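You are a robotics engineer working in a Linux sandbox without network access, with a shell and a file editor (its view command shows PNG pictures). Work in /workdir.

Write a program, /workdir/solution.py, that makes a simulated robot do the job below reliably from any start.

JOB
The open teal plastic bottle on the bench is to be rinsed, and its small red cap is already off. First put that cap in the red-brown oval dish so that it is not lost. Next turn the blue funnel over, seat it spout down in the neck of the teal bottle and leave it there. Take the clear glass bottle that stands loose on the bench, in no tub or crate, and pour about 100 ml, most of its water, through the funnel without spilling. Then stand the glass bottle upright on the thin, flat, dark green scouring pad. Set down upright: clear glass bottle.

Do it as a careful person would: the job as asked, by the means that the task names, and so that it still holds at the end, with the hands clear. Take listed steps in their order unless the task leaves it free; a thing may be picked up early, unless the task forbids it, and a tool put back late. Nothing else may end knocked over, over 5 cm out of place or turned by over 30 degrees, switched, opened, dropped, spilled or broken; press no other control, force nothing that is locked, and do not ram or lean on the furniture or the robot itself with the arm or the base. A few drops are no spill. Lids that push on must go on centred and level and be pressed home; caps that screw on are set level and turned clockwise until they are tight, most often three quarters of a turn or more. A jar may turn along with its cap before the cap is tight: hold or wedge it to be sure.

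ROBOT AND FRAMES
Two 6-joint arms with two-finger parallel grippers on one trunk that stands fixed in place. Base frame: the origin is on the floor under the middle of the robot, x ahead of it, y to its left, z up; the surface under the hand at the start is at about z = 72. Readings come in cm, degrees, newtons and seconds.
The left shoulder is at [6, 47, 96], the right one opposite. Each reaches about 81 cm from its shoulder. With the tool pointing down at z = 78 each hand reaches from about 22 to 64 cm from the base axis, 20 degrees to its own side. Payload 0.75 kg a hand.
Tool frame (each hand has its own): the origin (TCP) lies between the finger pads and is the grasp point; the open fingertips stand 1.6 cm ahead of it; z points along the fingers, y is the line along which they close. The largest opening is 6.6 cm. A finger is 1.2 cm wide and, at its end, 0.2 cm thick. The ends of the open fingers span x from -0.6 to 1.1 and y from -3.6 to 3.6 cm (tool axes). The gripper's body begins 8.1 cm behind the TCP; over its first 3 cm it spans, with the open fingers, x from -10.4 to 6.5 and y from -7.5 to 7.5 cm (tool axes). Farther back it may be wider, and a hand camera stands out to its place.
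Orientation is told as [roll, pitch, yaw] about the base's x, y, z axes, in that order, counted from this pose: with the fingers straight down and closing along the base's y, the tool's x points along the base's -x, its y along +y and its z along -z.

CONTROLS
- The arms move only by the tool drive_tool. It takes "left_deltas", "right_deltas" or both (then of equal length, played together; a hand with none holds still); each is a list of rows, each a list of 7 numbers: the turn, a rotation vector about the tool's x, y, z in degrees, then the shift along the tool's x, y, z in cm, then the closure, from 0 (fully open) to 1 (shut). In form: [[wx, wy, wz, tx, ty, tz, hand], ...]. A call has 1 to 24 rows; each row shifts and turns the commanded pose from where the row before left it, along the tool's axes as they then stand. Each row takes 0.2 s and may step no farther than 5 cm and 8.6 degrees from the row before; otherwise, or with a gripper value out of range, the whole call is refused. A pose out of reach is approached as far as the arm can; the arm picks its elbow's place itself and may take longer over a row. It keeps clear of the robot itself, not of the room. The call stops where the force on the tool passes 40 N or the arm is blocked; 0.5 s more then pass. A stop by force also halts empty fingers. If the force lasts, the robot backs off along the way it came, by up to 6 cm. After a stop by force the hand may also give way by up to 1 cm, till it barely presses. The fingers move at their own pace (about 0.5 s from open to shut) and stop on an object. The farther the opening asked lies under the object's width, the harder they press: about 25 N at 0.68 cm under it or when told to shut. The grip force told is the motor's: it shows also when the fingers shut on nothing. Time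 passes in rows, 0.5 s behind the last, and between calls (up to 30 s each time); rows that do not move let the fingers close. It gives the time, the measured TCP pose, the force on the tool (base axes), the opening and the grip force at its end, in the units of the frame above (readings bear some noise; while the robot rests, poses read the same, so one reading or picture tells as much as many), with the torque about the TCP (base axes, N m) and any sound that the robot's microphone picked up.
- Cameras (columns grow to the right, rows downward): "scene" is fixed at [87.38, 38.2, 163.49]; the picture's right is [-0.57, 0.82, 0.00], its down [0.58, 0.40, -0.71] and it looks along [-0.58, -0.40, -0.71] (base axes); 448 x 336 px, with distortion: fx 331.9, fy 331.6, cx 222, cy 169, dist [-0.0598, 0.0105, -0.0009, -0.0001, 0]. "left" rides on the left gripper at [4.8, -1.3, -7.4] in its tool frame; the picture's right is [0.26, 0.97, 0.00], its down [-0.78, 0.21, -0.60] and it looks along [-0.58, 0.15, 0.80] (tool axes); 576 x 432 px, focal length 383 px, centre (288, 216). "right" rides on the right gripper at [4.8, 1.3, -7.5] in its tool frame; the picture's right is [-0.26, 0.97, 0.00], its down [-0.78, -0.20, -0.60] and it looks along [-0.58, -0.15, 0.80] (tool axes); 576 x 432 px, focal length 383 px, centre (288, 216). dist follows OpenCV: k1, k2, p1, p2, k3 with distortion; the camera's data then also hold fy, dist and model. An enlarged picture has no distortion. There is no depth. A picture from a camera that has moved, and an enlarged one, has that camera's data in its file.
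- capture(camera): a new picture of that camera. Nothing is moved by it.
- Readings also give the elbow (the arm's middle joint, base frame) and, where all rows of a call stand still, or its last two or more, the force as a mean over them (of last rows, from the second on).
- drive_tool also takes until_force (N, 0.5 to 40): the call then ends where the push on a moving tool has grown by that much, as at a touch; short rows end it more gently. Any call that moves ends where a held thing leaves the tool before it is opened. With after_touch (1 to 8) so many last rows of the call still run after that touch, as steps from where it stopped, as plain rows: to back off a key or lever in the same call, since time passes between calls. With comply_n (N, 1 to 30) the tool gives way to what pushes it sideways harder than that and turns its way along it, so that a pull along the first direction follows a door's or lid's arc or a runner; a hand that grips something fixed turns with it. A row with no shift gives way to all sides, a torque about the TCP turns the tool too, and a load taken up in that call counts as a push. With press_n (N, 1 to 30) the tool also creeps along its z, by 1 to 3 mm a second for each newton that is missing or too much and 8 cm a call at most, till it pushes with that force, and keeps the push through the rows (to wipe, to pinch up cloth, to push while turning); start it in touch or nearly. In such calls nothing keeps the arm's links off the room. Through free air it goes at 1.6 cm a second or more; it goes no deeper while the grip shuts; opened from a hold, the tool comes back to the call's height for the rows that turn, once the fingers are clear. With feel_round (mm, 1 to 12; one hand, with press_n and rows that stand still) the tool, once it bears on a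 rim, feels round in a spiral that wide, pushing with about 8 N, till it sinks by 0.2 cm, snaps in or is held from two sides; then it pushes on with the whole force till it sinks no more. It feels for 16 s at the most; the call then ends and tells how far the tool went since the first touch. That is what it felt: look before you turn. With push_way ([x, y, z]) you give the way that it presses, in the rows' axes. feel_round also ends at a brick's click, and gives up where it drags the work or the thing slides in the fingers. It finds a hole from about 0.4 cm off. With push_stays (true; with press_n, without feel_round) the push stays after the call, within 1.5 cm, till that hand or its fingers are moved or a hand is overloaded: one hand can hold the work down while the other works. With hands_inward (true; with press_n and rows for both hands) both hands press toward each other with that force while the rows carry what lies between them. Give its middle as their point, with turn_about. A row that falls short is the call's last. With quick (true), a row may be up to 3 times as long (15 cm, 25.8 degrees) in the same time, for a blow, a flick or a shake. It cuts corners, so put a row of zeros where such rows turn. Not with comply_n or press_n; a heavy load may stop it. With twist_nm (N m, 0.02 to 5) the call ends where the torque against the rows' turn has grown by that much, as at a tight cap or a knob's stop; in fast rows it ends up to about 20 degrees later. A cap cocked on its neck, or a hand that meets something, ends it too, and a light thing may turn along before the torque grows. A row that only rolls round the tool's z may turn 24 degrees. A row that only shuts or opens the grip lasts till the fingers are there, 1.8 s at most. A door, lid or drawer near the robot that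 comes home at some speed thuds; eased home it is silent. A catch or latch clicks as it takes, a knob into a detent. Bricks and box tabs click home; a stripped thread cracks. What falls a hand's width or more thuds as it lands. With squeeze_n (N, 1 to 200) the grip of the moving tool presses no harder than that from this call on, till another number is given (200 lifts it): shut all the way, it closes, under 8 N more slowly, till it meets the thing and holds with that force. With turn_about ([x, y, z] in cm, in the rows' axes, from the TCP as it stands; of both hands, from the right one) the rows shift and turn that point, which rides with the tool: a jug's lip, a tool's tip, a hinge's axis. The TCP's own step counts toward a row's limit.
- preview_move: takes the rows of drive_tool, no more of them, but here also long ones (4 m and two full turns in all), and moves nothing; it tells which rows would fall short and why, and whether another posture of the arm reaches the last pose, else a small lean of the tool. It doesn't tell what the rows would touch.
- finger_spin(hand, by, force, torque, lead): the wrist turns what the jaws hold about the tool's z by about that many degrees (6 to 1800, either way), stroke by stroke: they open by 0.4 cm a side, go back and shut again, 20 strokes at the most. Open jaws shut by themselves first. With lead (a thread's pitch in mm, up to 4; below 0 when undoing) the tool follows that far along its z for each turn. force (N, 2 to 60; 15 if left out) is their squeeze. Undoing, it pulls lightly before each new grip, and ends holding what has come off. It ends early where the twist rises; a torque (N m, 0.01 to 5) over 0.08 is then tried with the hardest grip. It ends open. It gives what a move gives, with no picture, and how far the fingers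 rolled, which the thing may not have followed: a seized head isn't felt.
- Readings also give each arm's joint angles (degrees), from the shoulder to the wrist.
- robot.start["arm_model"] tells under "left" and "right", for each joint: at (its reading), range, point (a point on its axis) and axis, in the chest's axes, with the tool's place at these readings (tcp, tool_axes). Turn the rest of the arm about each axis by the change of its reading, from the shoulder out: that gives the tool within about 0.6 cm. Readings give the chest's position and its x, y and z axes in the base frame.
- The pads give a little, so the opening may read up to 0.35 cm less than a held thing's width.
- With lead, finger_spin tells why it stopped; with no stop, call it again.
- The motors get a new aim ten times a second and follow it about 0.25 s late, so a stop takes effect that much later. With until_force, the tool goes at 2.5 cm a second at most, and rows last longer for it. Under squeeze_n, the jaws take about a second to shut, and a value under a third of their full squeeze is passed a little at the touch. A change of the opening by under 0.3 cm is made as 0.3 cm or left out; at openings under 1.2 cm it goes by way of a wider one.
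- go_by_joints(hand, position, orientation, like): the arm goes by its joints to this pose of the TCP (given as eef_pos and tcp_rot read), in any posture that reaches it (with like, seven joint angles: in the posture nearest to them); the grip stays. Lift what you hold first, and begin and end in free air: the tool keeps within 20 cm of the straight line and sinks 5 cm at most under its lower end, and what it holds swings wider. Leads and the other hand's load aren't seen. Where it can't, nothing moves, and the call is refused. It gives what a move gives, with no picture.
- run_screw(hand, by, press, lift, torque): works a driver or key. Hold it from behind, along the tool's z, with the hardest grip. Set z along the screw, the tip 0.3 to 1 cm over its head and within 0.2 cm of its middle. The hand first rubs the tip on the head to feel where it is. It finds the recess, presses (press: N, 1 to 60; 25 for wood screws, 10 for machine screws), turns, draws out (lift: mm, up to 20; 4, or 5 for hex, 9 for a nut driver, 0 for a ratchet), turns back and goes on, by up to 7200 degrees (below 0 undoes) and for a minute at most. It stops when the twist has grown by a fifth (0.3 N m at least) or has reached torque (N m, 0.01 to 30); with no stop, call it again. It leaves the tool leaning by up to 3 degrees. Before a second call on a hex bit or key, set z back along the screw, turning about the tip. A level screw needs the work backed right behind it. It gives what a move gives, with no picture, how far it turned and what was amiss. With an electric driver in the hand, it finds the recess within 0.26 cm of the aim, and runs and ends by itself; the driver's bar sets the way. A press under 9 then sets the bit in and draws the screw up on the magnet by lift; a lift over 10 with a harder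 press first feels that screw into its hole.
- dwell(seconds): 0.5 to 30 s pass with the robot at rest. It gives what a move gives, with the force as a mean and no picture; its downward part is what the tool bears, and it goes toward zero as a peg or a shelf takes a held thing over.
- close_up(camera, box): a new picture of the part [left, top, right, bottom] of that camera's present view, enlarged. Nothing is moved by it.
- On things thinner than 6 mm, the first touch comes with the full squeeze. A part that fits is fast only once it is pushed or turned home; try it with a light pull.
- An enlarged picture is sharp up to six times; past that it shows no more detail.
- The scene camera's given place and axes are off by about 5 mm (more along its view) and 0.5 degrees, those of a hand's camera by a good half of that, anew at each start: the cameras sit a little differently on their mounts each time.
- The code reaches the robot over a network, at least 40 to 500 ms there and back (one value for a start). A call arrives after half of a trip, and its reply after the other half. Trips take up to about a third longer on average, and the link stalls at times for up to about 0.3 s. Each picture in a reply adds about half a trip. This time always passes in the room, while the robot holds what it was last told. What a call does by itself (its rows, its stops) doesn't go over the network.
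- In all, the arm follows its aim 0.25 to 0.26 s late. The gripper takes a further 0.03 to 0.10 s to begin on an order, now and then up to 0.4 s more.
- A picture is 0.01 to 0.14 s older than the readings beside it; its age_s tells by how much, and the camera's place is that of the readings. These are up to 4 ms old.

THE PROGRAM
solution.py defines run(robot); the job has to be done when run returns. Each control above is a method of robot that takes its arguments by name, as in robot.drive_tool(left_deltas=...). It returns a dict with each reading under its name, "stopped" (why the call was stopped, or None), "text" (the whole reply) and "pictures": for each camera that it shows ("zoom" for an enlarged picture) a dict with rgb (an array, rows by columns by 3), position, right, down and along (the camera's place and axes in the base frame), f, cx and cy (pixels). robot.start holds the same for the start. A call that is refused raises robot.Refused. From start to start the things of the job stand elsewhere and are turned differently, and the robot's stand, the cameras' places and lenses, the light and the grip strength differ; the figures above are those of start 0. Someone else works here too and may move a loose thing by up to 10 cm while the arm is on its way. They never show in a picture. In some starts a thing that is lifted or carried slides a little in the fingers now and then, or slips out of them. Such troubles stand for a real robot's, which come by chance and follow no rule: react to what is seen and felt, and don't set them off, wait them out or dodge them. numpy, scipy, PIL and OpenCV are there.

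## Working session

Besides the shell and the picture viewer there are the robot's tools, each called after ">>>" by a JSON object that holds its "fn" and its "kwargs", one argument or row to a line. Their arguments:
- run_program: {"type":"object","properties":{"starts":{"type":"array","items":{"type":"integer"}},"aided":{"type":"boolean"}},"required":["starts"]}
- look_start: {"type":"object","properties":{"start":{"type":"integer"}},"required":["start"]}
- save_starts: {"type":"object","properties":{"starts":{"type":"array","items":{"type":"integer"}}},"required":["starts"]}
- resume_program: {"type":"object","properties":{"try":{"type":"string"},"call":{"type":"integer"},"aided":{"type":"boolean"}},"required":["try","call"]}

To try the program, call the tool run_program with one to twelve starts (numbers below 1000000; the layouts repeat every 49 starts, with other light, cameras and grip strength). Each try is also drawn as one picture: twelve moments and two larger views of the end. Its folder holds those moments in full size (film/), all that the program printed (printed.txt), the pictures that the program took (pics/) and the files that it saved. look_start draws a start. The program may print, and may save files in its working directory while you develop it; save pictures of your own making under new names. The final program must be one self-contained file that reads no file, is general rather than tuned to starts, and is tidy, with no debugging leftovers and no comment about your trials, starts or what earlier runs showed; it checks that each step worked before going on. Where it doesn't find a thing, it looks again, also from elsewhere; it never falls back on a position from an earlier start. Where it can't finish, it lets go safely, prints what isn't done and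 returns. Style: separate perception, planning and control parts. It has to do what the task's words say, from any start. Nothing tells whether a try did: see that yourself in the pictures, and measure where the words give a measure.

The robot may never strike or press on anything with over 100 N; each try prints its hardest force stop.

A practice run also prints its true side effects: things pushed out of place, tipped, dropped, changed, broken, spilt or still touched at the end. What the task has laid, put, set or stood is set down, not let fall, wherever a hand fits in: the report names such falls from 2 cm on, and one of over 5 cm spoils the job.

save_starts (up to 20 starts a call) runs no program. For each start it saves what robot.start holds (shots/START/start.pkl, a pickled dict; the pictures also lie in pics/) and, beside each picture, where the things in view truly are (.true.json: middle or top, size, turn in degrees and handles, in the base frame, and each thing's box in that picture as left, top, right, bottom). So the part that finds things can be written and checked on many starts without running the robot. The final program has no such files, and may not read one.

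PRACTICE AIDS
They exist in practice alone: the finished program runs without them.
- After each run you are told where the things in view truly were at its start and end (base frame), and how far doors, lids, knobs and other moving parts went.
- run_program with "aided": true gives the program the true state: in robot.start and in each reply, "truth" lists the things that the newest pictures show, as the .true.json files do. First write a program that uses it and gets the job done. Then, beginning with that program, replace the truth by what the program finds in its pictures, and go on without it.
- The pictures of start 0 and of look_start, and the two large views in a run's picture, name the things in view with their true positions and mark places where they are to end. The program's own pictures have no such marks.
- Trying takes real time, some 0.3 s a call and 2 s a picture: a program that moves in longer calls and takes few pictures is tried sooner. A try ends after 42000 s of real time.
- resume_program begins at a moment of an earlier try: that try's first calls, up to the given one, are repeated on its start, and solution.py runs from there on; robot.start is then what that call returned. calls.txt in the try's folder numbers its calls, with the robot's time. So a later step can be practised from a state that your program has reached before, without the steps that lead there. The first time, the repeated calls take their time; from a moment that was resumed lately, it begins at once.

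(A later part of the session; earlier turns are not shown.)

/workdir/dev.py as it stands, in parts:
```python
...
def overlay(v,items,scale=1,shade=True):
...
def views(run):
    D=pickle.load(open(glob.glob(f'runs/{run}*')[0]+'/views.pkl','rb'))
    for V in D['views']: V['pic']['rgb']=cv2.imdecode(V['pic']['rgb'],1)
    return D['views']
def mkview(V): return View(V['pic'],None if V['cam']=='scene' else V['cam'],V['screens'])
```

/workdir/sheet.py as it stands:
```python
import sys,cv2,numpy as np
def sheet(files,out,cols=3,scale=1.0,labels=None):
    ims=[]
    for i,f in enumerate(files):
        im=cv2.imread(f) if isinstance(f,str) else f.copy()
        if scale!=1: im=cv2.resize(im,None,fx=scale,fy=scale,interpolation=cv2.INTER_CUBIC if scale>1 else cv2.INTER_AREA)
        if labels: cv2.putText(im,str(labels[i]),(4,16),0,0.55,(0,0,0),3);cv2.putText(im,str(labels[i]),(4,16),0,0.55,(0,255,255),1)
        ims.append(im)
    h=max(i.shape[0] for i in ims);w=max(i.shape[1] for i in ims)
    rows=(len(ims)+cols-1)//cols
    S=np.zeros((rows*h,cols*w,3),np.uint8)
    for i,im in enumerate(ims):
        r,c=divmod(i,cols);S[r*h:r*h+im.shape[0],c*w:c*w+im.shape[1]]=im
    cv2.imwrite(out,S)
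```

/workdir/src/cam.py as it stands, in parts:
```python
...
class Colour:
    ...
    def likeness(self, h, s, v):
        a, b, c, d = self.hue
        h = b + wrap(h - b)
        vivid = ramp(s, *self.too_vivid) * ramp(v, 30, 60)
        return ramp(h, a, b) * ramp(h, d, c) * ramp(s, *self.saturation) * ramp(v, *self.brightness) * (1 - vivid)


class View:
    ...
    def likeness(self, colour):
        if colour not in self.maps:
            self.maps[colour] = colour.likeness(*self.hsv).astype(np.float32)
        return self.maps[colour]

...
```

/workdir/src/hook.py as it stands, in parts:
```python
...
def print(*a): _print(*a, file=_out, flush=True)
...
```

View /workdir/tmp/a.png

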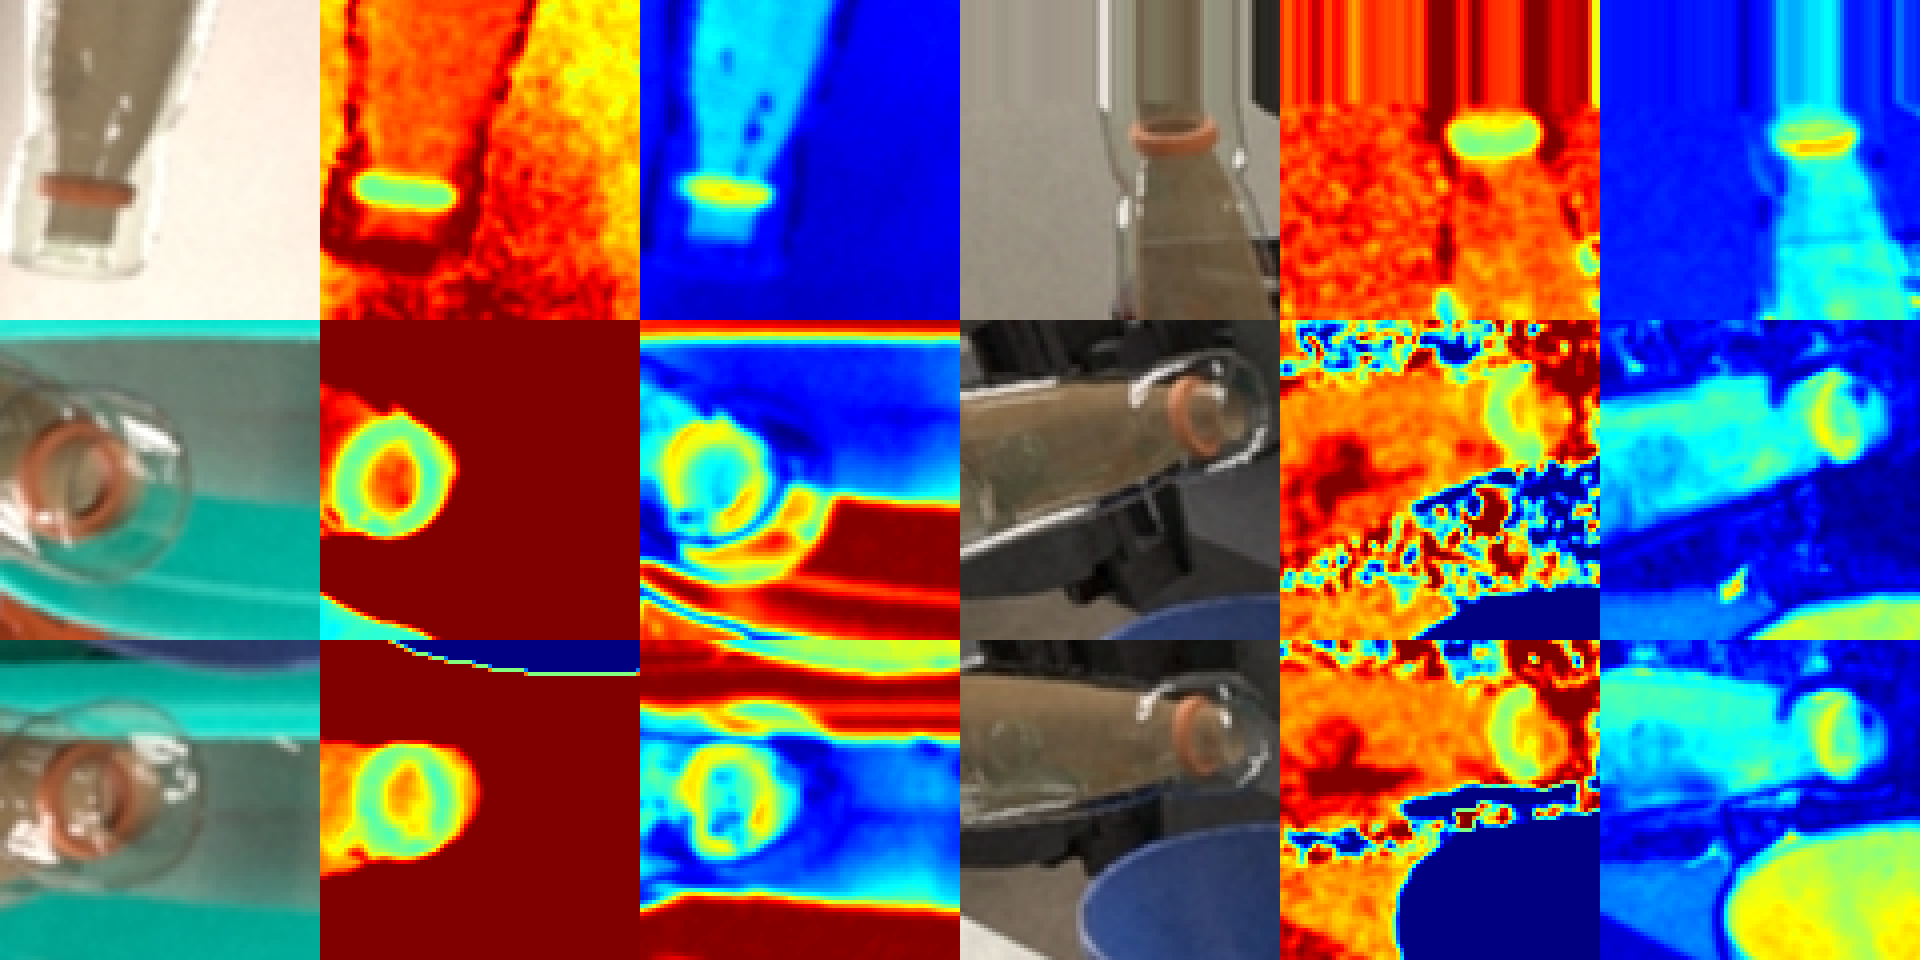

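```bash
cd /workdir && python - <<'E'
from dev import *
Vs=views('018'); ims=[]
H=Vs[49]['hold']
for i in (34,37,41,45,49):
    V=Vs[i]; v=mkview(V); T=V['T']@H if i>34 else V['seen'][0][2]
    a=overlay(v,[(GLASS,T)],shade=False)[:260]; L=v.likeness(YELLOW_GREEN)
    ims+=[a,cv2.cvtColor((L*255).astype(np.uint8),8)[:260],cv2.applyColorMap(np.clip(v.hsv[1],0,255).astype(np.uint8),cv2.COLORMAP_JET)[:260]]
    m=cv2.erode((L>0.5).astype(np.uint8),np.ones((3,3)))>0
    print(i,np.percentile(v.hsv[0][m],[2,10,50]),np.percentile(v.hsv[1][m],[2,10,50]))
sheet(ims,'tmp/a.png',3,.9)
E
```

```text
34 [42.62 43.22 45.4 ] [155.5  165.54 180.05]
37 [42.61 43.45 65.81] [133.1  143.88 173.91]
41 [42.86 44.05 47.81] [120.81 134.68 173.07]
45 [43.12 44.62 51.35] [124.47 136.65 164.81]
49 [43.54 44.92 50.1 ] [125.86 141.45 163.48]
```

View /workdir/tmp/a.png

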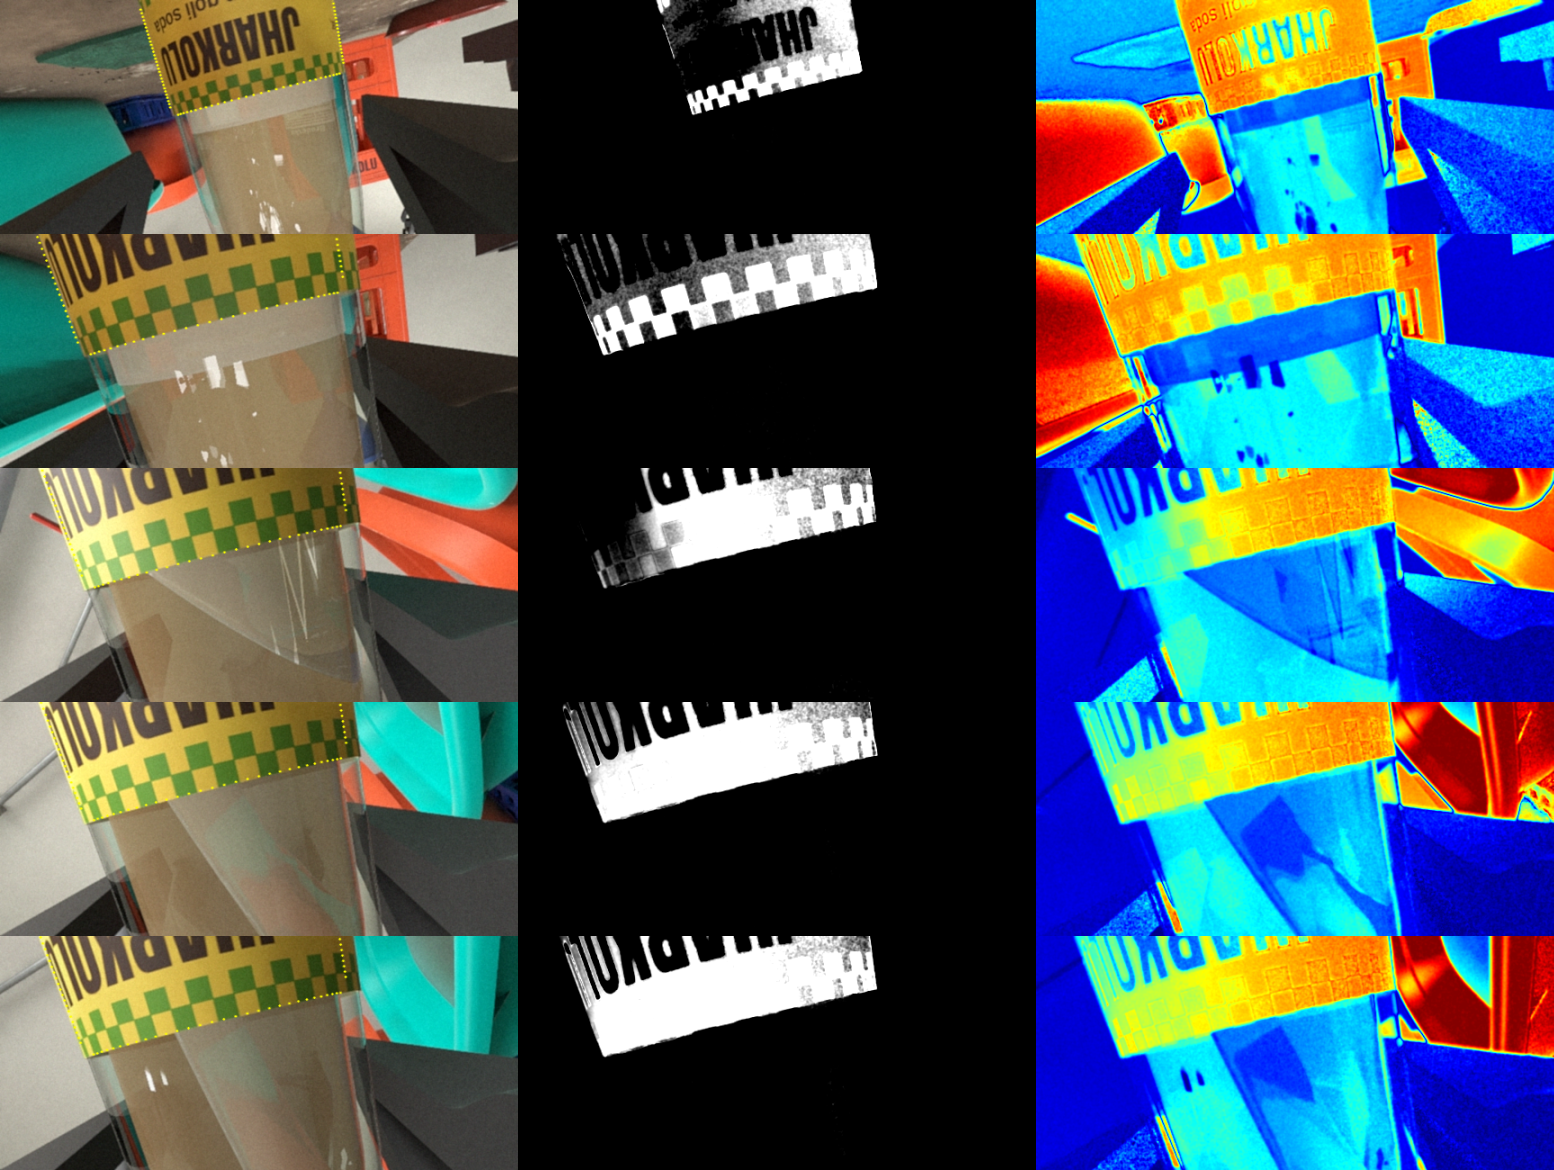

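```bash
cd /workdir && ls && wc -l src/*.py && cat build.sh
```

```text
__pycache__
build.sh
calib.py
dev.py
exp.sh
pics
runs
sheet.py
shots
show.py
showlog.py
solution.py
src
start0
t1.py
t2.py
t3.py
t_ring.py
t_scene.py
t_track.py
t_water.py
tmp
  115 src/arm.py
   79 src/cam.py
   32 src/e1.py
   22 src/e2.py
   32 src/e3.py
   54 src/e4.py
   14 src/e5.py
   13 src/e6.py
   18 src/e7.py
   21 src/e8.py
   23 src/e9.py
   31 src/exp2.py
   61 src/exp_common.py
   71 src/fit0.py
   58 src/hook.py
  386 src/job.py
  145 src/kin.py
  183 src/plan.py
  268 src/see.py
   33 src/water.py
 1659 total
#!/bin/sh
cd /workdir; cat src/kin.py src/cam.py > solution.py
for f in see water plan arm job $*; do printf '\n\n' >> solution.py; cat src/$f.py >> solution.py; done
python -m py_compile solution.py
```

```bash
cd /workdir && cat src/kin.py src/cam.py
```

```text
from itertools import product

import cv2
import numpy as np
from scipy.ndimage import gaussian_filter1d, map_coordinates
from scipy.spatial.distance import cdist
from scipy.spatial.transform import Rotation

UP = np.array([0.0, 0.0, 1.0])
TOOL_DOWN = np.diag([-1.0, 1.0, -1.0])


def unit(v):
    v = np.asarray(v, float)
    return v / max(np.linalg.norm(v), 1e-12)


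def turn(axis, degrees):
    """Rotation matrix for a turn about an axis."""
    x, y, z = unit(axis)
    k = np.array([[0, -z, y], [z, 0, -x], [-y, x, 0]])
    a = np.radians(degrees)
    return np.eye(3) + np.sin(a) * k + (1 - np.cos(a)) * k @ k


def rotvec(R):
    return Rotation.from_matrix(R).as_rotvec(degrees=True)


def from_rotvec(w):
    return Rotation.from_rotvec(w, degrees=True).as_matrix()


def pose(R, p):
    T = np.eye(4)
    T[:3, :3], T[:3, 3] = R, p
    return T


def inverse(T):
    return pose(T[:3, :3].T, -T[:3, :3].T @ T[:3, 3])


def apply(T, points):
    return np.asarray(points, float) @ T[:3, :3].T + T[:3, 3]


def wrap(degrees):
    return (degrees + 180.0) % 360.0 - 180.0


def pose_from_reading(position, angles):
    return pose(Rotation.from_euler("xyz", angles, degrees=True).as_matrix() @ TOOL_DOWN, position)


def about_y(degrees):
    c, s = np.cos(np.radians(degrees)), np.sin(np.radians(degrees))
    o, i = np.zeros_like(c), np.ones_like(c)
    return np.stack([c, o, s, o, i, o, -s, o, c], -1).reshape(np.shape(c) + (3, 3))


def about_z(degrees):
    c, s = np.cos(np.radians(degrees)), np.sin(np.radians(degrees))
    o, i = np.zeros_like(c), np.ones_like(c)
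    return np.stack([c, -s, o, s, c, o, o, o, i], -1).reshape(np.shape(c) + (3, 3))


class Kinematics:
    """Closed-form kinematics of one arm: waist, shoulder, elbow and a roll-pitch-roll wrist."""

    JOINTS = [0, 1, 3, 4, 5, 6]

    def __init__(self, model, chest):
        T, points, axes = np.eye(4), [], []
        for j in self.JOINTS:
            point, axis = np.array(model["point"][j]), model["axis"][j]
            points.append(apply(T, point))
            axes.append(T[:3, :3] @ axis)
            R = turn(axis, -model["at"][j])
            T = T @ pose(R, point - R @ point)
        self.shoulder = points[1] + chest
        self.upper = points[2] - points[1]
        self.fore = np.linalg.norm(points[4] - points[2])
        self.hand = np.linalg.norm(apply(T, model["tcp"]) - points[4])
        self.sign = np.sign([axis[np.argmax(np.abs(axis))] for axis in axes])
        self.limits = np.array(model["range"])[self.JOINTS]

    def frames(self, q):
        """Elbow, wrist, and the tool's position and axes, for joint angles of shape (..., 6)."""
        q = np.moveaxis(np.asarray(q, float) * self.sign, -1, 0)
        R = about_z(q[0]) @ about_y(q[1])
        elbow = self.shoulder + R @ self.upper
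        R = R @ about_y(q[2])
        wrist = elbow + self.fore * R[..., 2]
        R = R @ about_z(q[3]) @ about_y(q[4]) @ about_z(q[5])
        return elbow, wrist, wrist + self.hand * R[..., 2], R

    def forward(self, q):
        _, _, tcp, R = self.frames(q)
        return pose(R, tcp)

    def solutions(self, T, margin=3.0):
        """The joint angles (none, one or two sets) that put the tool at T."""
        x, y, h = T[:3, 3] - self.hand * T[:3, 2] - self.shoulder
        upper, span = np.linalg.norm(self.upper), np.sqrt(x * x + y * y + h * h)
        if not 8.0 < span < upper + self.fore - 0.8:
            return []
        lean = np.degrees(np.arctan2(self.upper[0], self.upper[2]))
        rise = np.degrees(np.arccos((upper ** 2 + span ** 2 - self.fore ** 2) / (2 * upper * span)))
        bend = np.degrees(np.arccos((span ** 2 - upper ** 2 - self.fore ** 2) / (2 * upper * self.fore)))
        waist = np.degrees(np.arctan2(y, x))
        shoulder = np.degrees(np.arctan2(np.hypot(x, y), h)) - rise - lean
        elbow = bend + lean
        W = (about_z(waist) @ about_y(shoulder + elbow)).T @ T[:3, :3]
        roll = np.degrees(np.arctan2(W[1, 2], W[0, 2]))
        pitch = np.degrees(np.arccos(np.clip(W[2, 2], -1, 1)))
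        spin = np.degrees(np.arctan2(W[2, 1], -W[2, 0]))
        found = []
        for wrist in ((roll, pitch, spin), (roll + 180, -pitch, spin + 180)):
            q = wrap(np.array((waist, shoulder, elbow) + wrist) * self.sign)
            if np.all(q > self.limits[:, 0] + margin) and np.all(q < self.limits[:, 1] - margin):
                found.append(q)
        return found

    def nearest(self, T, like, margin=3.0):
        found = self.solutions(T, margin)
        return min(found, key=lambda q: np.abs(q - like).sum()) if found else None


def tool_axes(azimuth, dip, camera_up=False):
    """Tool axes with the fingers pointing along `azimuth`, `dip` degrees below level, and closing level."""
    return about_z(azimuth) @ about_y(90.0 + dip) @ about_z(180.0 if camera_up else 0.0)


def distance(A, B):
    """How far two poses lie apart, in cm and in degrees."""
    return np.linalg.norm(A[:3, 3] - B[:3, 3]), np.linalg.norm(rotvec(A[:3, :3].T @ B[:3, :3]))


def straight(A, B, stride):
    """Poses from just after A up to B, about `stride` cm or 3 * `stride` degrees apart."""
    shift, twist = distance(A, B)
    n = max(1, int(np.ceil(max(shift, twist / 3) / stride)))
    w = rotvec(A[:3, :3].T @ B[:3, :3])
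    return [pose(A[:3, :3] @ from_rotvec(w * k / n), A[:3, 3] + (B[:3, 3] - A[:3, 3]) * k / n) for k in range(1, n + 1)]
BENCH = 72.0


def ramp(x, a, b):
    return np.clip((x - a) / (b - a), 0.0, 1.0)


class Colour:
    """A range of hue (degrees), saturation and brightness (0 to 255), with soft borders."""

    def __init__(self, hue, saturation, brightness=(12, 25), too_vivid=(300, 301)):
        self.hue, self.saturation, self.brightness, self.too_vivid = hue, saturation, brightness, too_vivid

    def likeness(self, h, s, v):
        a, b, c, d = self.hue
        h = b + wrap(h - b)
        vivid = ramp(s, *self.too_vivid) * ramp(v, 30, 60)
        return ramp(h, a, b) * ramp(h, d, c) * ramp(s, *self.saturation) * ramp(v, *self.brightness) * (1 - vivid)


class View:
    """A picture with its camera; `frame` takes camera axes (right, down, along) to the base frame."""

    def __init__(self, picture, hand=None, screens=()):
        self.rgb = np.ascontiguousarray(picture["rgb"], np.uint8)
        axes = np.array([picture["right"], picture["down"], picture["along"]], float).T
        self.frame = pose(Rotation.from_matrix(axes).as_matrix(), picture["position"])
        self.eye = self.frame[:3, 3]
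        self.f = float(picture["f"])
        self.K = np.array([[self.f, 0, picture["cx"]], [0, picture.get("fy", self.f), picture["cy"]], [0, 0, 1]], float)
        self.dist = np.array(picture.get("dist", np.zeros(5)), float)
        self.height, self.width = self.rgb.shape[:2]
        self.hand = hand
        self.smooth = cv2.GaussianBlur(self.rgb.astype(np.float32), (0, 0), 0.7)
        h, s, v = np.moveaxis(cv2.cvtColor(self.smooth, cv2.COLOR_RGB2HSV), -1, 0)
        self.hsv = h, 255 * s, v
        self.maps = {}
        self.open = np.ones((self.height, self.width), np.float32)
        for points in screens:
            self.screen(points)

    def project(self, points):
        """Pixels of points; those behind or far beside the camera land far outside the picture."""
        p = apply(inverse(self.frame), points)
        depth = np.maximum(p[..., 2], 1e-3)
        x, y = p[..., 0] / depth, p[..., 1] / depth
        shrink = np.minimum(1.0, 20.0 / np.maximum(np.hypot(x, y), 1e-9))
        x, y = x * shrink, y * shrink
        if self.dist.any():
            k1, k2, p1, p2, _ = self.dist
            r2 = np.minimum(x * x + y * y, 1.5)
            gain = 1 + k1 * r2 + k2 * r2 * r2
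            x, y = x * gain + 2 * p1 * x * y + p2 * (r2 + 2 * x * x), y * gain + p1 * (r2 + 2 * y * y) + 2 * p2 * x * y
        return np.stack([self.K[0, 0] * x + self.K[0, 2] - 0.5, self.K[1, 1] * y + self.K[1, 2] - 0.5], -1)

    def rays(self, pixels):
        flat = np.asarray(pixels, float).reshape(-1, 1, 2) + 0.5
        xy = cv2.undistortPoints(flat, self.K, self.dist).reshape(-1, 2)
        d = np.c_[xy, np.ones(len(xy))] @ self.frame[:3, :3].T
        return (d / np.linalg.norm(d, axis=1, keepdims=True)).reshape(np.shape(pixels)[:-1] + (3,))

    def screen(self, points, margin=3):
        """Mark the part of the picture that a convex body hides."""
        hull = cv2.convexHull(np.round(self.project(points)).astype(np.int32))
        cv2.fillConvexPoly(self.open, hull, 0.0)
        cv2.polylines(self.open, [hull], True, 0.0, 2 * margin + 1)

    def likeness(self, colour):
        if colour not in self.maps:
            self.maps[colour] = colour.likeness(*self.hsv).astype(np.float32)
        return self.maps[colour]

    def sample(self, image, points):
        """Values of an image of this view at a table of points; zero outside the picture."""
        uv = self.project(points).astype(np.float32)
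        return cv2.remap(image, uv[..., 0], uv[..., 1], cv2.INTER_LINEAR)

    def shows(self, points):
        return self.sample(self.open, np.reshape(points, (-1, 1, 3))).reshape(np.shape(points)[:-1]) > 0.99
```

```bash
cd /workdir && cat src/see.py
```

```text
def ring(height, a, b=None, squareness=2.0, count=48):
    t = np.linspace(0, 2 * np.pi, count, endpoint=False)
    c, s = np.cos(t), np.sin(t)
    x, y = np.sign(c) * np.abs(c) ** (2 / squareness), np.sign(s) * np.abs(s) ** (2 / squareness)
    return np.c_[a * x, (a if b is None else b) * y, np.full(count, float(height))]


def solid(*rings):
    """A convex body, given by its level sections."""
    return np.vstack([ring(*r) for r in rings])


def horizon(points, eye):
    """Corners of a convex body's outline as seen from `eye`, and the outward normals of the edges that follow them."""
    d = points - eye
    d /= np.linalg.norm(d, axis=1, keepdims=True)
    middle = unit(d.mean(0))
    u = unit(np.cross(middle, [0.3, 0.5, 0.81]))
    flat = np.c_[d @ u, d @ np.cross(middle, u)] / np.maximum(d @ middle, 0.02)[:, None]
    order = cv2.convexHull((flat * 1000).astype(np.float32), returnPoints=False)[:, 0]
    normals = np.cross(d[order], np.roll(d[order], -1, 0))
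    normals /= np.linalg.norm(normals, axis=1, keepdims=True) + 1e-15
    return points[order], normals * -np.sign(normals @ middle)[:, None]


class Patch:
    """A region of one colour: the union of some convex bodies."""

    def __init__(self, colour, *bodies):
        self.colour, self.bodies = colour, bodies

    def outline(self, T, eye, count):
        """About `count` points spread along the outline, and the outward directions there."""
        hulls = [horizon(apply(T, body), eye) for body in self.bodies]
        runs = [np.r_[0, np.cumsum(np.linalg.norm(np.cross(np.roll(p, -1, 0) - p, p - eye), axis=1))] for p, _ in hulls]
        step = sum(run[-1] for run in runs) / count
        points, normals = [], []
        for k, ((corners, outward), run) in enumerate(zip(hulls, runs)):
            at = np.interp(np.arange(0, run[-1], step), run, np.arange(len(run)))
            edge = np.minimum(at.astype(int), len(corners) - 1)
            p = corners[edge] + (at - edge)[:, None] * (np.roll(corners, -1, 0) - corners)[edge]
            beside = p + 0.08 * outward[edge] - eye
            free = np.ones(len(p), bool)
            for _, other in hulls[:k] + hulls[k + 1:]:
                free &= (beside @ other.T).max(1) > 0
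            points.append(p[free])
            normals.append(outward[edge][free])
        return np.vstack(points), np.vstack(normals)


class Band(Patch):
    """The near half of a strip round a cylinder."""

    def __init__(self, colour, radius, low, high):
        super().__init__(colour)
        self.radius, self.low, self.high = radius, low, high

    def outline(self, T, eye, count):
        x, y, _ = apply(inverse(T), eye)
        half = np.arccos(min(self.radius / np.hypot(x, y), 0.99))
        along = np.arctan2(y, x) + half * np.linspace(-0.75, 0.75, count // 4)
        points, edges, ways = [], [], []
        for a, heights, up in ((along, self.high, 1), (along, self.low, -1),
                               (np.arctan2(y, x) + half, np.linspace(self.low + 0.3, self.high - 0.3, count // 4), 0),
                               (np.arctan2(y, x) - half, np.linspace(self.low + 0.3, self.high - 0.3, count // 4), 0)):
            a, heights = np.broadcast_arrays(a, heights)
            out = np.c_[np.cos(a), np.sin(a), 0 * a]
            points.append(self.radius * out + heights[:, None] * UP)
            edges.append(np.cross(UP, out) if up else 0 * out + UP)
            ways.append(0 * out + up * UP if up else out)
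        points, edges, ways = apply(T, np.vstack(points)), np.vstack(edges) @ T[:3, :3].T, np.vstack(ways) @ T[:3, :3].T
        normals = np.cross(edges, points - eye)
        normals /= np.linalg.norm(normals, axis=1, keepdims=True)
        return points, normals * np.sign(np.sum(normals * ways, 1))[:, None]


class Thing:
    """What the program knows of a thing. Its frame lies in the middle of its foot, z up."""

    def __init__(self, name, patches, balls, height, yaws=(0,), enough=0.55, range=32):
        self.name, self.patches, self.height, self.yaws, self.enough, self.range = name, patches, height, yaws, enough, range
        self.balls = np.array(balls, float)


def balls_round(height, a, b, radius, count):
    return [(*p, radius) for p in ring(height, a, b, count=count)]


RED = Colour((-14, -8, 7, 11), (100, 135), (35, 55))
RED_BROWN = Colour((-2, 3, 14, 19), (80, 115), (20, 35))
BLUE = Colour((200, 210, 250, 262), (25, 55))
TEAL = Colour((156, 166, 196, 206), (30, 60), (8, 16), too_vivid=(185, 235))
DARK_GREEN = Colour((100, 118, 163, 172), (30, 50))
YELLOW_GREEN = Colour((39, 45, 120, 135), (95, 135), (30, 50))

CAP = Thing("red cap", [Patch(RED, solid((0, 1.8), (2.55, 1.78), (2.8, 1.6)))], [(0, 0, 1.4, 2.0)], 2.8, enough=0.72)
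DISH = Thing("oval dish", [Patch(RED_BROWN, solid((0, 6.8, 3.4, 2.8), (2.8, 8.4, 4.8, 2.8)))],
             balls_round(1.7, 7.4, 4.0, 1.3, 16), 3.0, range(0, 180, 20))
FUNNEL = Thing("funnel", [Patch(BLUE, solid((0, 5.75), (0.7, 5.75)), solid((0.7, 5.42), (7.56, 0.78)),
                                 solid((7.56, 0.78), (12.5, 0.57)))],
               balls_round(0.9, 4.8, 4.8, 1.1, 12) + [(0, 0, 2.6, 3.4), (0, 0, 6, 1.6), (0, 0, 9, 0.9), (0, 0, 11.8, 0.7)], 12.5)
BOTTLE = Thing("teal bottle", [Patch(TEAL, solid((0, 4.1, 3.2, 2.6), (0.8, 4.4, 3.5, 2.6), (16.4, 4.4, 3.5, 2.6),
                                                 (17.9, 3.75, 3.1, 2.6), (22.3, 1.73)),
                                     solid((22.3, 1.73), (23.1, 1.51)), solid((23.1, 1.51), (24.5, 1.51)))],
               [(0, 0, z, 4.6) for z in (3, 6, 9, 12, 15)] + [(0, 0, 19.5, 3.0), (0, 0, 22.5, 2.0), (0, 0, 24.8, 1.9)], 24.5, (0, 45, 90, 135))
GLASS = Thing("glass bottle", [Band(YELLOW_GREEN, 2.95, 3.1, 6.66)],
              [(0, 0, z, 3.2) for z in (2.5, 5, 7.5, 10, 13, 16)] + [(0, 0, 19, 2.2), (0, 0, 21.5, 1.9)], 22.8, enough=0.42)
PAD = Thing("scouring pad", [Patch(DARK_GREEN, solid((0, 6.25, 4.4, 30), (0.5, 6.25, 4.4, 30)))], [(0, 0, 0, 0.5)], 0.5, range(0, 180, 20))
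THINGS = (BOTTLE, GLASS, FUNNEL, DISH, CAP, PAD)


def finger_bodies(gap):
    """The two fingers as convex bodies in the tool's frame."""
    corners = np.array([(-0.3, 0, 1.7), (1.15, 0, 1.7), (-0.3, 0.35, 1.7), (1.15, 0.35, 1.7),
                        (-1.3, 0, -4), (2.6, 0, -4), (-1.3, 2.4, -4), (2.6, 2.4, -4), (-1.6, 0, -7), (2.6, 0, -7)])
    return [(corners + [0, gap / 2 - 0.08, 0]) * [1, side, 1] for side in (1, -1)]


class Sighting:
    """A thing's pose as one view shows it; `support` is the share of its outline in view that lies on an edge."""

    def __init__(self, T, view, support, in_view):
        self.T, self.view, self.support, self.in_view = T, view, support, in_view
        self.range = np.linalg.norm(T[:3, 3] - view.eye)
        self.doubt = 1.3 if view.hand is None else 0.4 + 0.05 * self.range


def search(view, thing, places, turns, keep):
    """The likeliest poses among these places and turns, by the thing's colour inside and outside its outline."""
    patch = thing.patches[0]
    likeness = view.likeness(patch.colour)
    tiles = np.round((places - places.mean(0)) / 12.0)
    found = []
    for tile in np.unique(tiles, axis=0):
        here = places[np.all(tiles == tile, axis=1)]
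        for R in turns:
            points, normals = patch.outline(pose(R, here.mean(0)), view.eye, 64)
            points, middle = points - here.mean(0), points.mean(0) - here.mean(0)
            tinted = view.sample(likeness, here[:, None] + (points[::4] + middle) / 2).mean(1)
            tinted += view.sample(likeness, here[:, None] + (points - 0.4 * normals)[::2]).mean(1)
            some = here[tinted > 0.1]
            if len(some):
                at = some[:, None] + points
                shown = view.sample(view.open, at)
                inner, outer = view.sample(likeness, at - 0.4 * normals), view.sample(likeness, at + 0.7 * normals)
                core = view.sample(likeness, (at + some[:, None] + middle) / 2)
                score = np.sum(shown * (0.8 * inner + 0.2 * core - 0.7 * outer), 1) / (shown.sum(1) + 0.15 * len(points))
                found.append((score.max(), pose(R, some[score.argmax()])))
    best = []
    for score, T in sorted(found, key=lambda a: -a[0]):
        if score > 0.12 and len(best) < keep and all(distance(T, other)[0] > 4 for other in best):
            best.append(T)
    return best


def edges_near(view, colour, points, normals, reach):
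    """How far along the normals (pixels) the colour ends, and how clearly."""
    scale = np.linalg.norm(points - view.eye, axis=1) / view.f
    step = max(0.25, reach / 12)
    width = max(3, round(1.5 / step))
    t = step * np.arange(-12 - width, 13 + width)
    line = points[:, None] + normals[:, None] * (scale[:, None] * t)[..., None]
    total = np.cumsum(view.sample(view.likeness(colour), line), 1)
    inner, outer = (total[:, width:-width] - total[:, :-2 * width]) / width, (total[:, 2 * width:] - total[:, width:-width]) / width
    t = t[width:-width]
    shown = view.sample(view.open, line)
    shown = shown[:, :-2 * width] * shown[:, 2 * width:] > 0.98
    strength = (inner - outer) * shown
    best = np.argmax(strength * (1 - 0.4 * (t / reach) ** 2), 1)
    rows = np.arange(len(points))
    if reach > 3:
        return t[best] + step / 2, strength[rows, best]
    rgb = view.sample(view.smooth, line)
    contrast = np.linalg.norm(rgb[:, width + 2:2 - width] - rgb[:, width - 2:-2 - width], axis=-1)
    sharp = np.argmax(contrast * (np.abs(t - t[best][:, None]) < 2.1), 1)
    return t[sharp], strength[rows, best]


def fit(view, thing, start, slack=(3.0, 1.5, 4.0), reach=1.5):
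    """Fit a thing's outline to a view. `slack` is how far it may be from `start`: sideways, in height (cm) and in tilt."""
    T, middle = start, [0, 0, thing.height / 2]
    sideways, height, tilt = slack
    prior = 1 / np.array([sideways, sideways, height, *np.radians([tilt, tilt, 30.0 if len(thing.yaws) > 1 else 0.01])])
    widest = reach * view.f / np.linalg.norm(apply(T, middle) - view.eye)
    for pixels in [r for r in (48, 24, 24, 12, 12, 6, 6) if r < max(1.5 * widest, 7)] + [3, 3]:
        rows, offsets, shown, total = [], [], 0, 0
        centre = apply(T, middle)
        for patch in thing.patches:
            points, normals = patch.outline(T, view.eye, 160)
            offset, strength = edges_near(view, patch.colour, points, normals, pixels)
            gain = view.f / np.linalg.norm(points - view.eye, axis=1)
            rows.append((np.c_[normals, np.cross(points - centre, normals) @ start[:3, :3]] * gain[:, None])[strength > 0.3])
            offsets.append(offset[strength > 0.3])
            shown, total = shown + view.shows(points).sum(), total + len(points)
        J, e = np.vstack(rows), np.concatenate(offsets)
        if len(e) < 8:
            return Sighting(T, view, 0.0, shown / total)
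        moved = np.r_[centre - apply(start, middle), np.radians(rotvec(start[:3, :3].T @ T[:3, :3]))]
        x = np.zeros(6)
        for spread in (pixels, pixels / 2, pixels / 3, pixels / 4, pixels / 4):
            w = 0.1 / (pixels / 4) ** 2 / (1 + ((e - J @ x) / spread) ** 2)
            x = np.linalg.solve(J.T @ (J * w[:, None]) + np.diag(prior ** 2), J.T @ (w * e) - prior ** 2 * moved)
        R = start[:3, :3] @ from_rotvec(np.degrees(moved[3:] + x[3:]))
        T = pose(R, centre + x[:3] - R @ middle)
    tolerance = 1.2 + 0.04 * np.linalg.norm(J[:, :3], axis=1)
    return Sighting(T, view, np.sum(np.abs(e - J @ x) < tolerance) / max(shown, 1), shown / total)


def spot(view, thing, places):
    """A sighting of a thing that stands on the bench at one of the places, or None."""
    slack = (3.0, 0.6, 1.0) if view.hand is None else (3.0, 2.0, 4.0)
    seen = [fit(view, thing, T, slack) for T in search(view, thing, places, [about_z(yaw) for yaw in thing.yaws], 3)]
    seen = [s for s in seen if s.support > thing.enough and s.in_view > 0.55 and abs(s.T[2, 3] - BENCH) < 1.5 + 0.07 * s.range]
    return max(seen, key=lambda s: s.support, default=None)


def track(view, thing, T, spread, turns=None, tilt=4.0):
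    """A sighting of a thing within about `spread` cm of where it is expected, or None."""
    steps = np.linspace(-spread, spread, 17)
    across = np.stack(np.meshgrid(steps, steps), -1).reshape(-1, 2) @ view.frame[:3, :2].T
    along = spread * unit(T[:3, 3] - view.eye)
    starts = [start for depth in (0, -0.6, 0.6)
              for start in search(view, thing, T[:3, 3] + depth * along + across, turns or [T[:3, :3]], 1)]
    seen = [fit(view, thing, start, (spread, spread, tilt), reach) for start in starts + [T] for reach in (0.5, 1.2)]
    seen = [s for s in seen if s.support > 0.45 and s.in_view > 0.1 and distance(s.T, T)[0] < 2 * spread + 0.03 * s.range]
    return max(seen, key=lambda s: s.support - 0.02 * distance(s.T, T)[0] / spread, default=None)


def offset_between(views, first, second, spread):
    """From a point on one thing to a point on another, each given as (thing, expected pose, point), by the views that show both.

    A camera's own error cancels in this. Returns the offset and the first view's two sightings, or None."""
    weight, total, pairs = np.zeros((3, 3)), np.zeros(3), []
    for view in views:
        a, b = (track(view, thing, T, spread, tilt=6.0) for thing, T, _ in (first, second))
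        if a and b:
            start, end = apply(a.T, first[2]), apply(b.T, second[2])
            ray = unit(end - view.eye)
            W = np.eye(3) - (1 - (5 / b.range) ** 2) * np.outer(ray, ray)
            weight, total = weight + W, total + W @ (end - start)
            pairs.append((a, b))
    return (np.linalg.solve(weight, total), *pairs[0]) if pairs else None


def cap_in_dish(view, dish):
    """A sighting of the cap on the floor of the dish, against which it stands out by its brightness alone, or None."""
    floor = apply(dish, np.vstack([ring(0.5, a, a / 2) for a in (2, 4, 6)]))
    dark = np.median(view.sample(view.hsv[2], floor[:, None])[view.shows(floor)]) if view.shows(floor).any() else 255.0
    bright = Colour((-14, -8, 12, 16), (80, 110), (1.2 * dark, 1.45 * dark))
    top = Thing(CAP.name, [Patch(bright, solid((2.6, 1.7), (2.8, 1.65)))], CAP.balls, CAP.height)
    places = apply(dish, bench_grid((-6, 6.1), (-3, 3.1), 0.4).reshape(-1, 3) + (0.4 - BENCH) * UP)
    seen = [fit(view, top, T, (1.0, 0.7, 4.0), 0.5) for T in search(view, top, places, [dish[:3, :3]], 2)]
    return max((s for s in seen if s.support > 0.45 and s.in_view > 0.5), key=lambda s: s.support, default=None)


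def bench_grid(xs, ys, step):
    return np.stack(np.meshgrid(np.arange(*xs, step), np.arange(*ys, step), BENCH, indexing="ij"), -1)[:, :, 0]


def find_clutter(views, cells):
    """The bench cells that every view of them shows covered by something large and strongly coloured."""
    seen, bare = np.zeros(cells.shape[:2], bool), np.zeros(cells.shape[:2], bool)
    for view in views:
        vivid = cv2.morphologyEx((view.hsv[1] > 150).astype(np.float32), cv2.MORPH_CLOSE, np.ones((15, 15), np.uint8))
        shown = view.shows(cells)
        seen |= shown
        bare |= shown & (view.sample(vivid, cells) < 0.5)
    return cv2.morphologyEx((seen & ~bare).astype(np.uint8), cv2.MORPH_OPEN, np.ones((2, 2), np.uint8))
```

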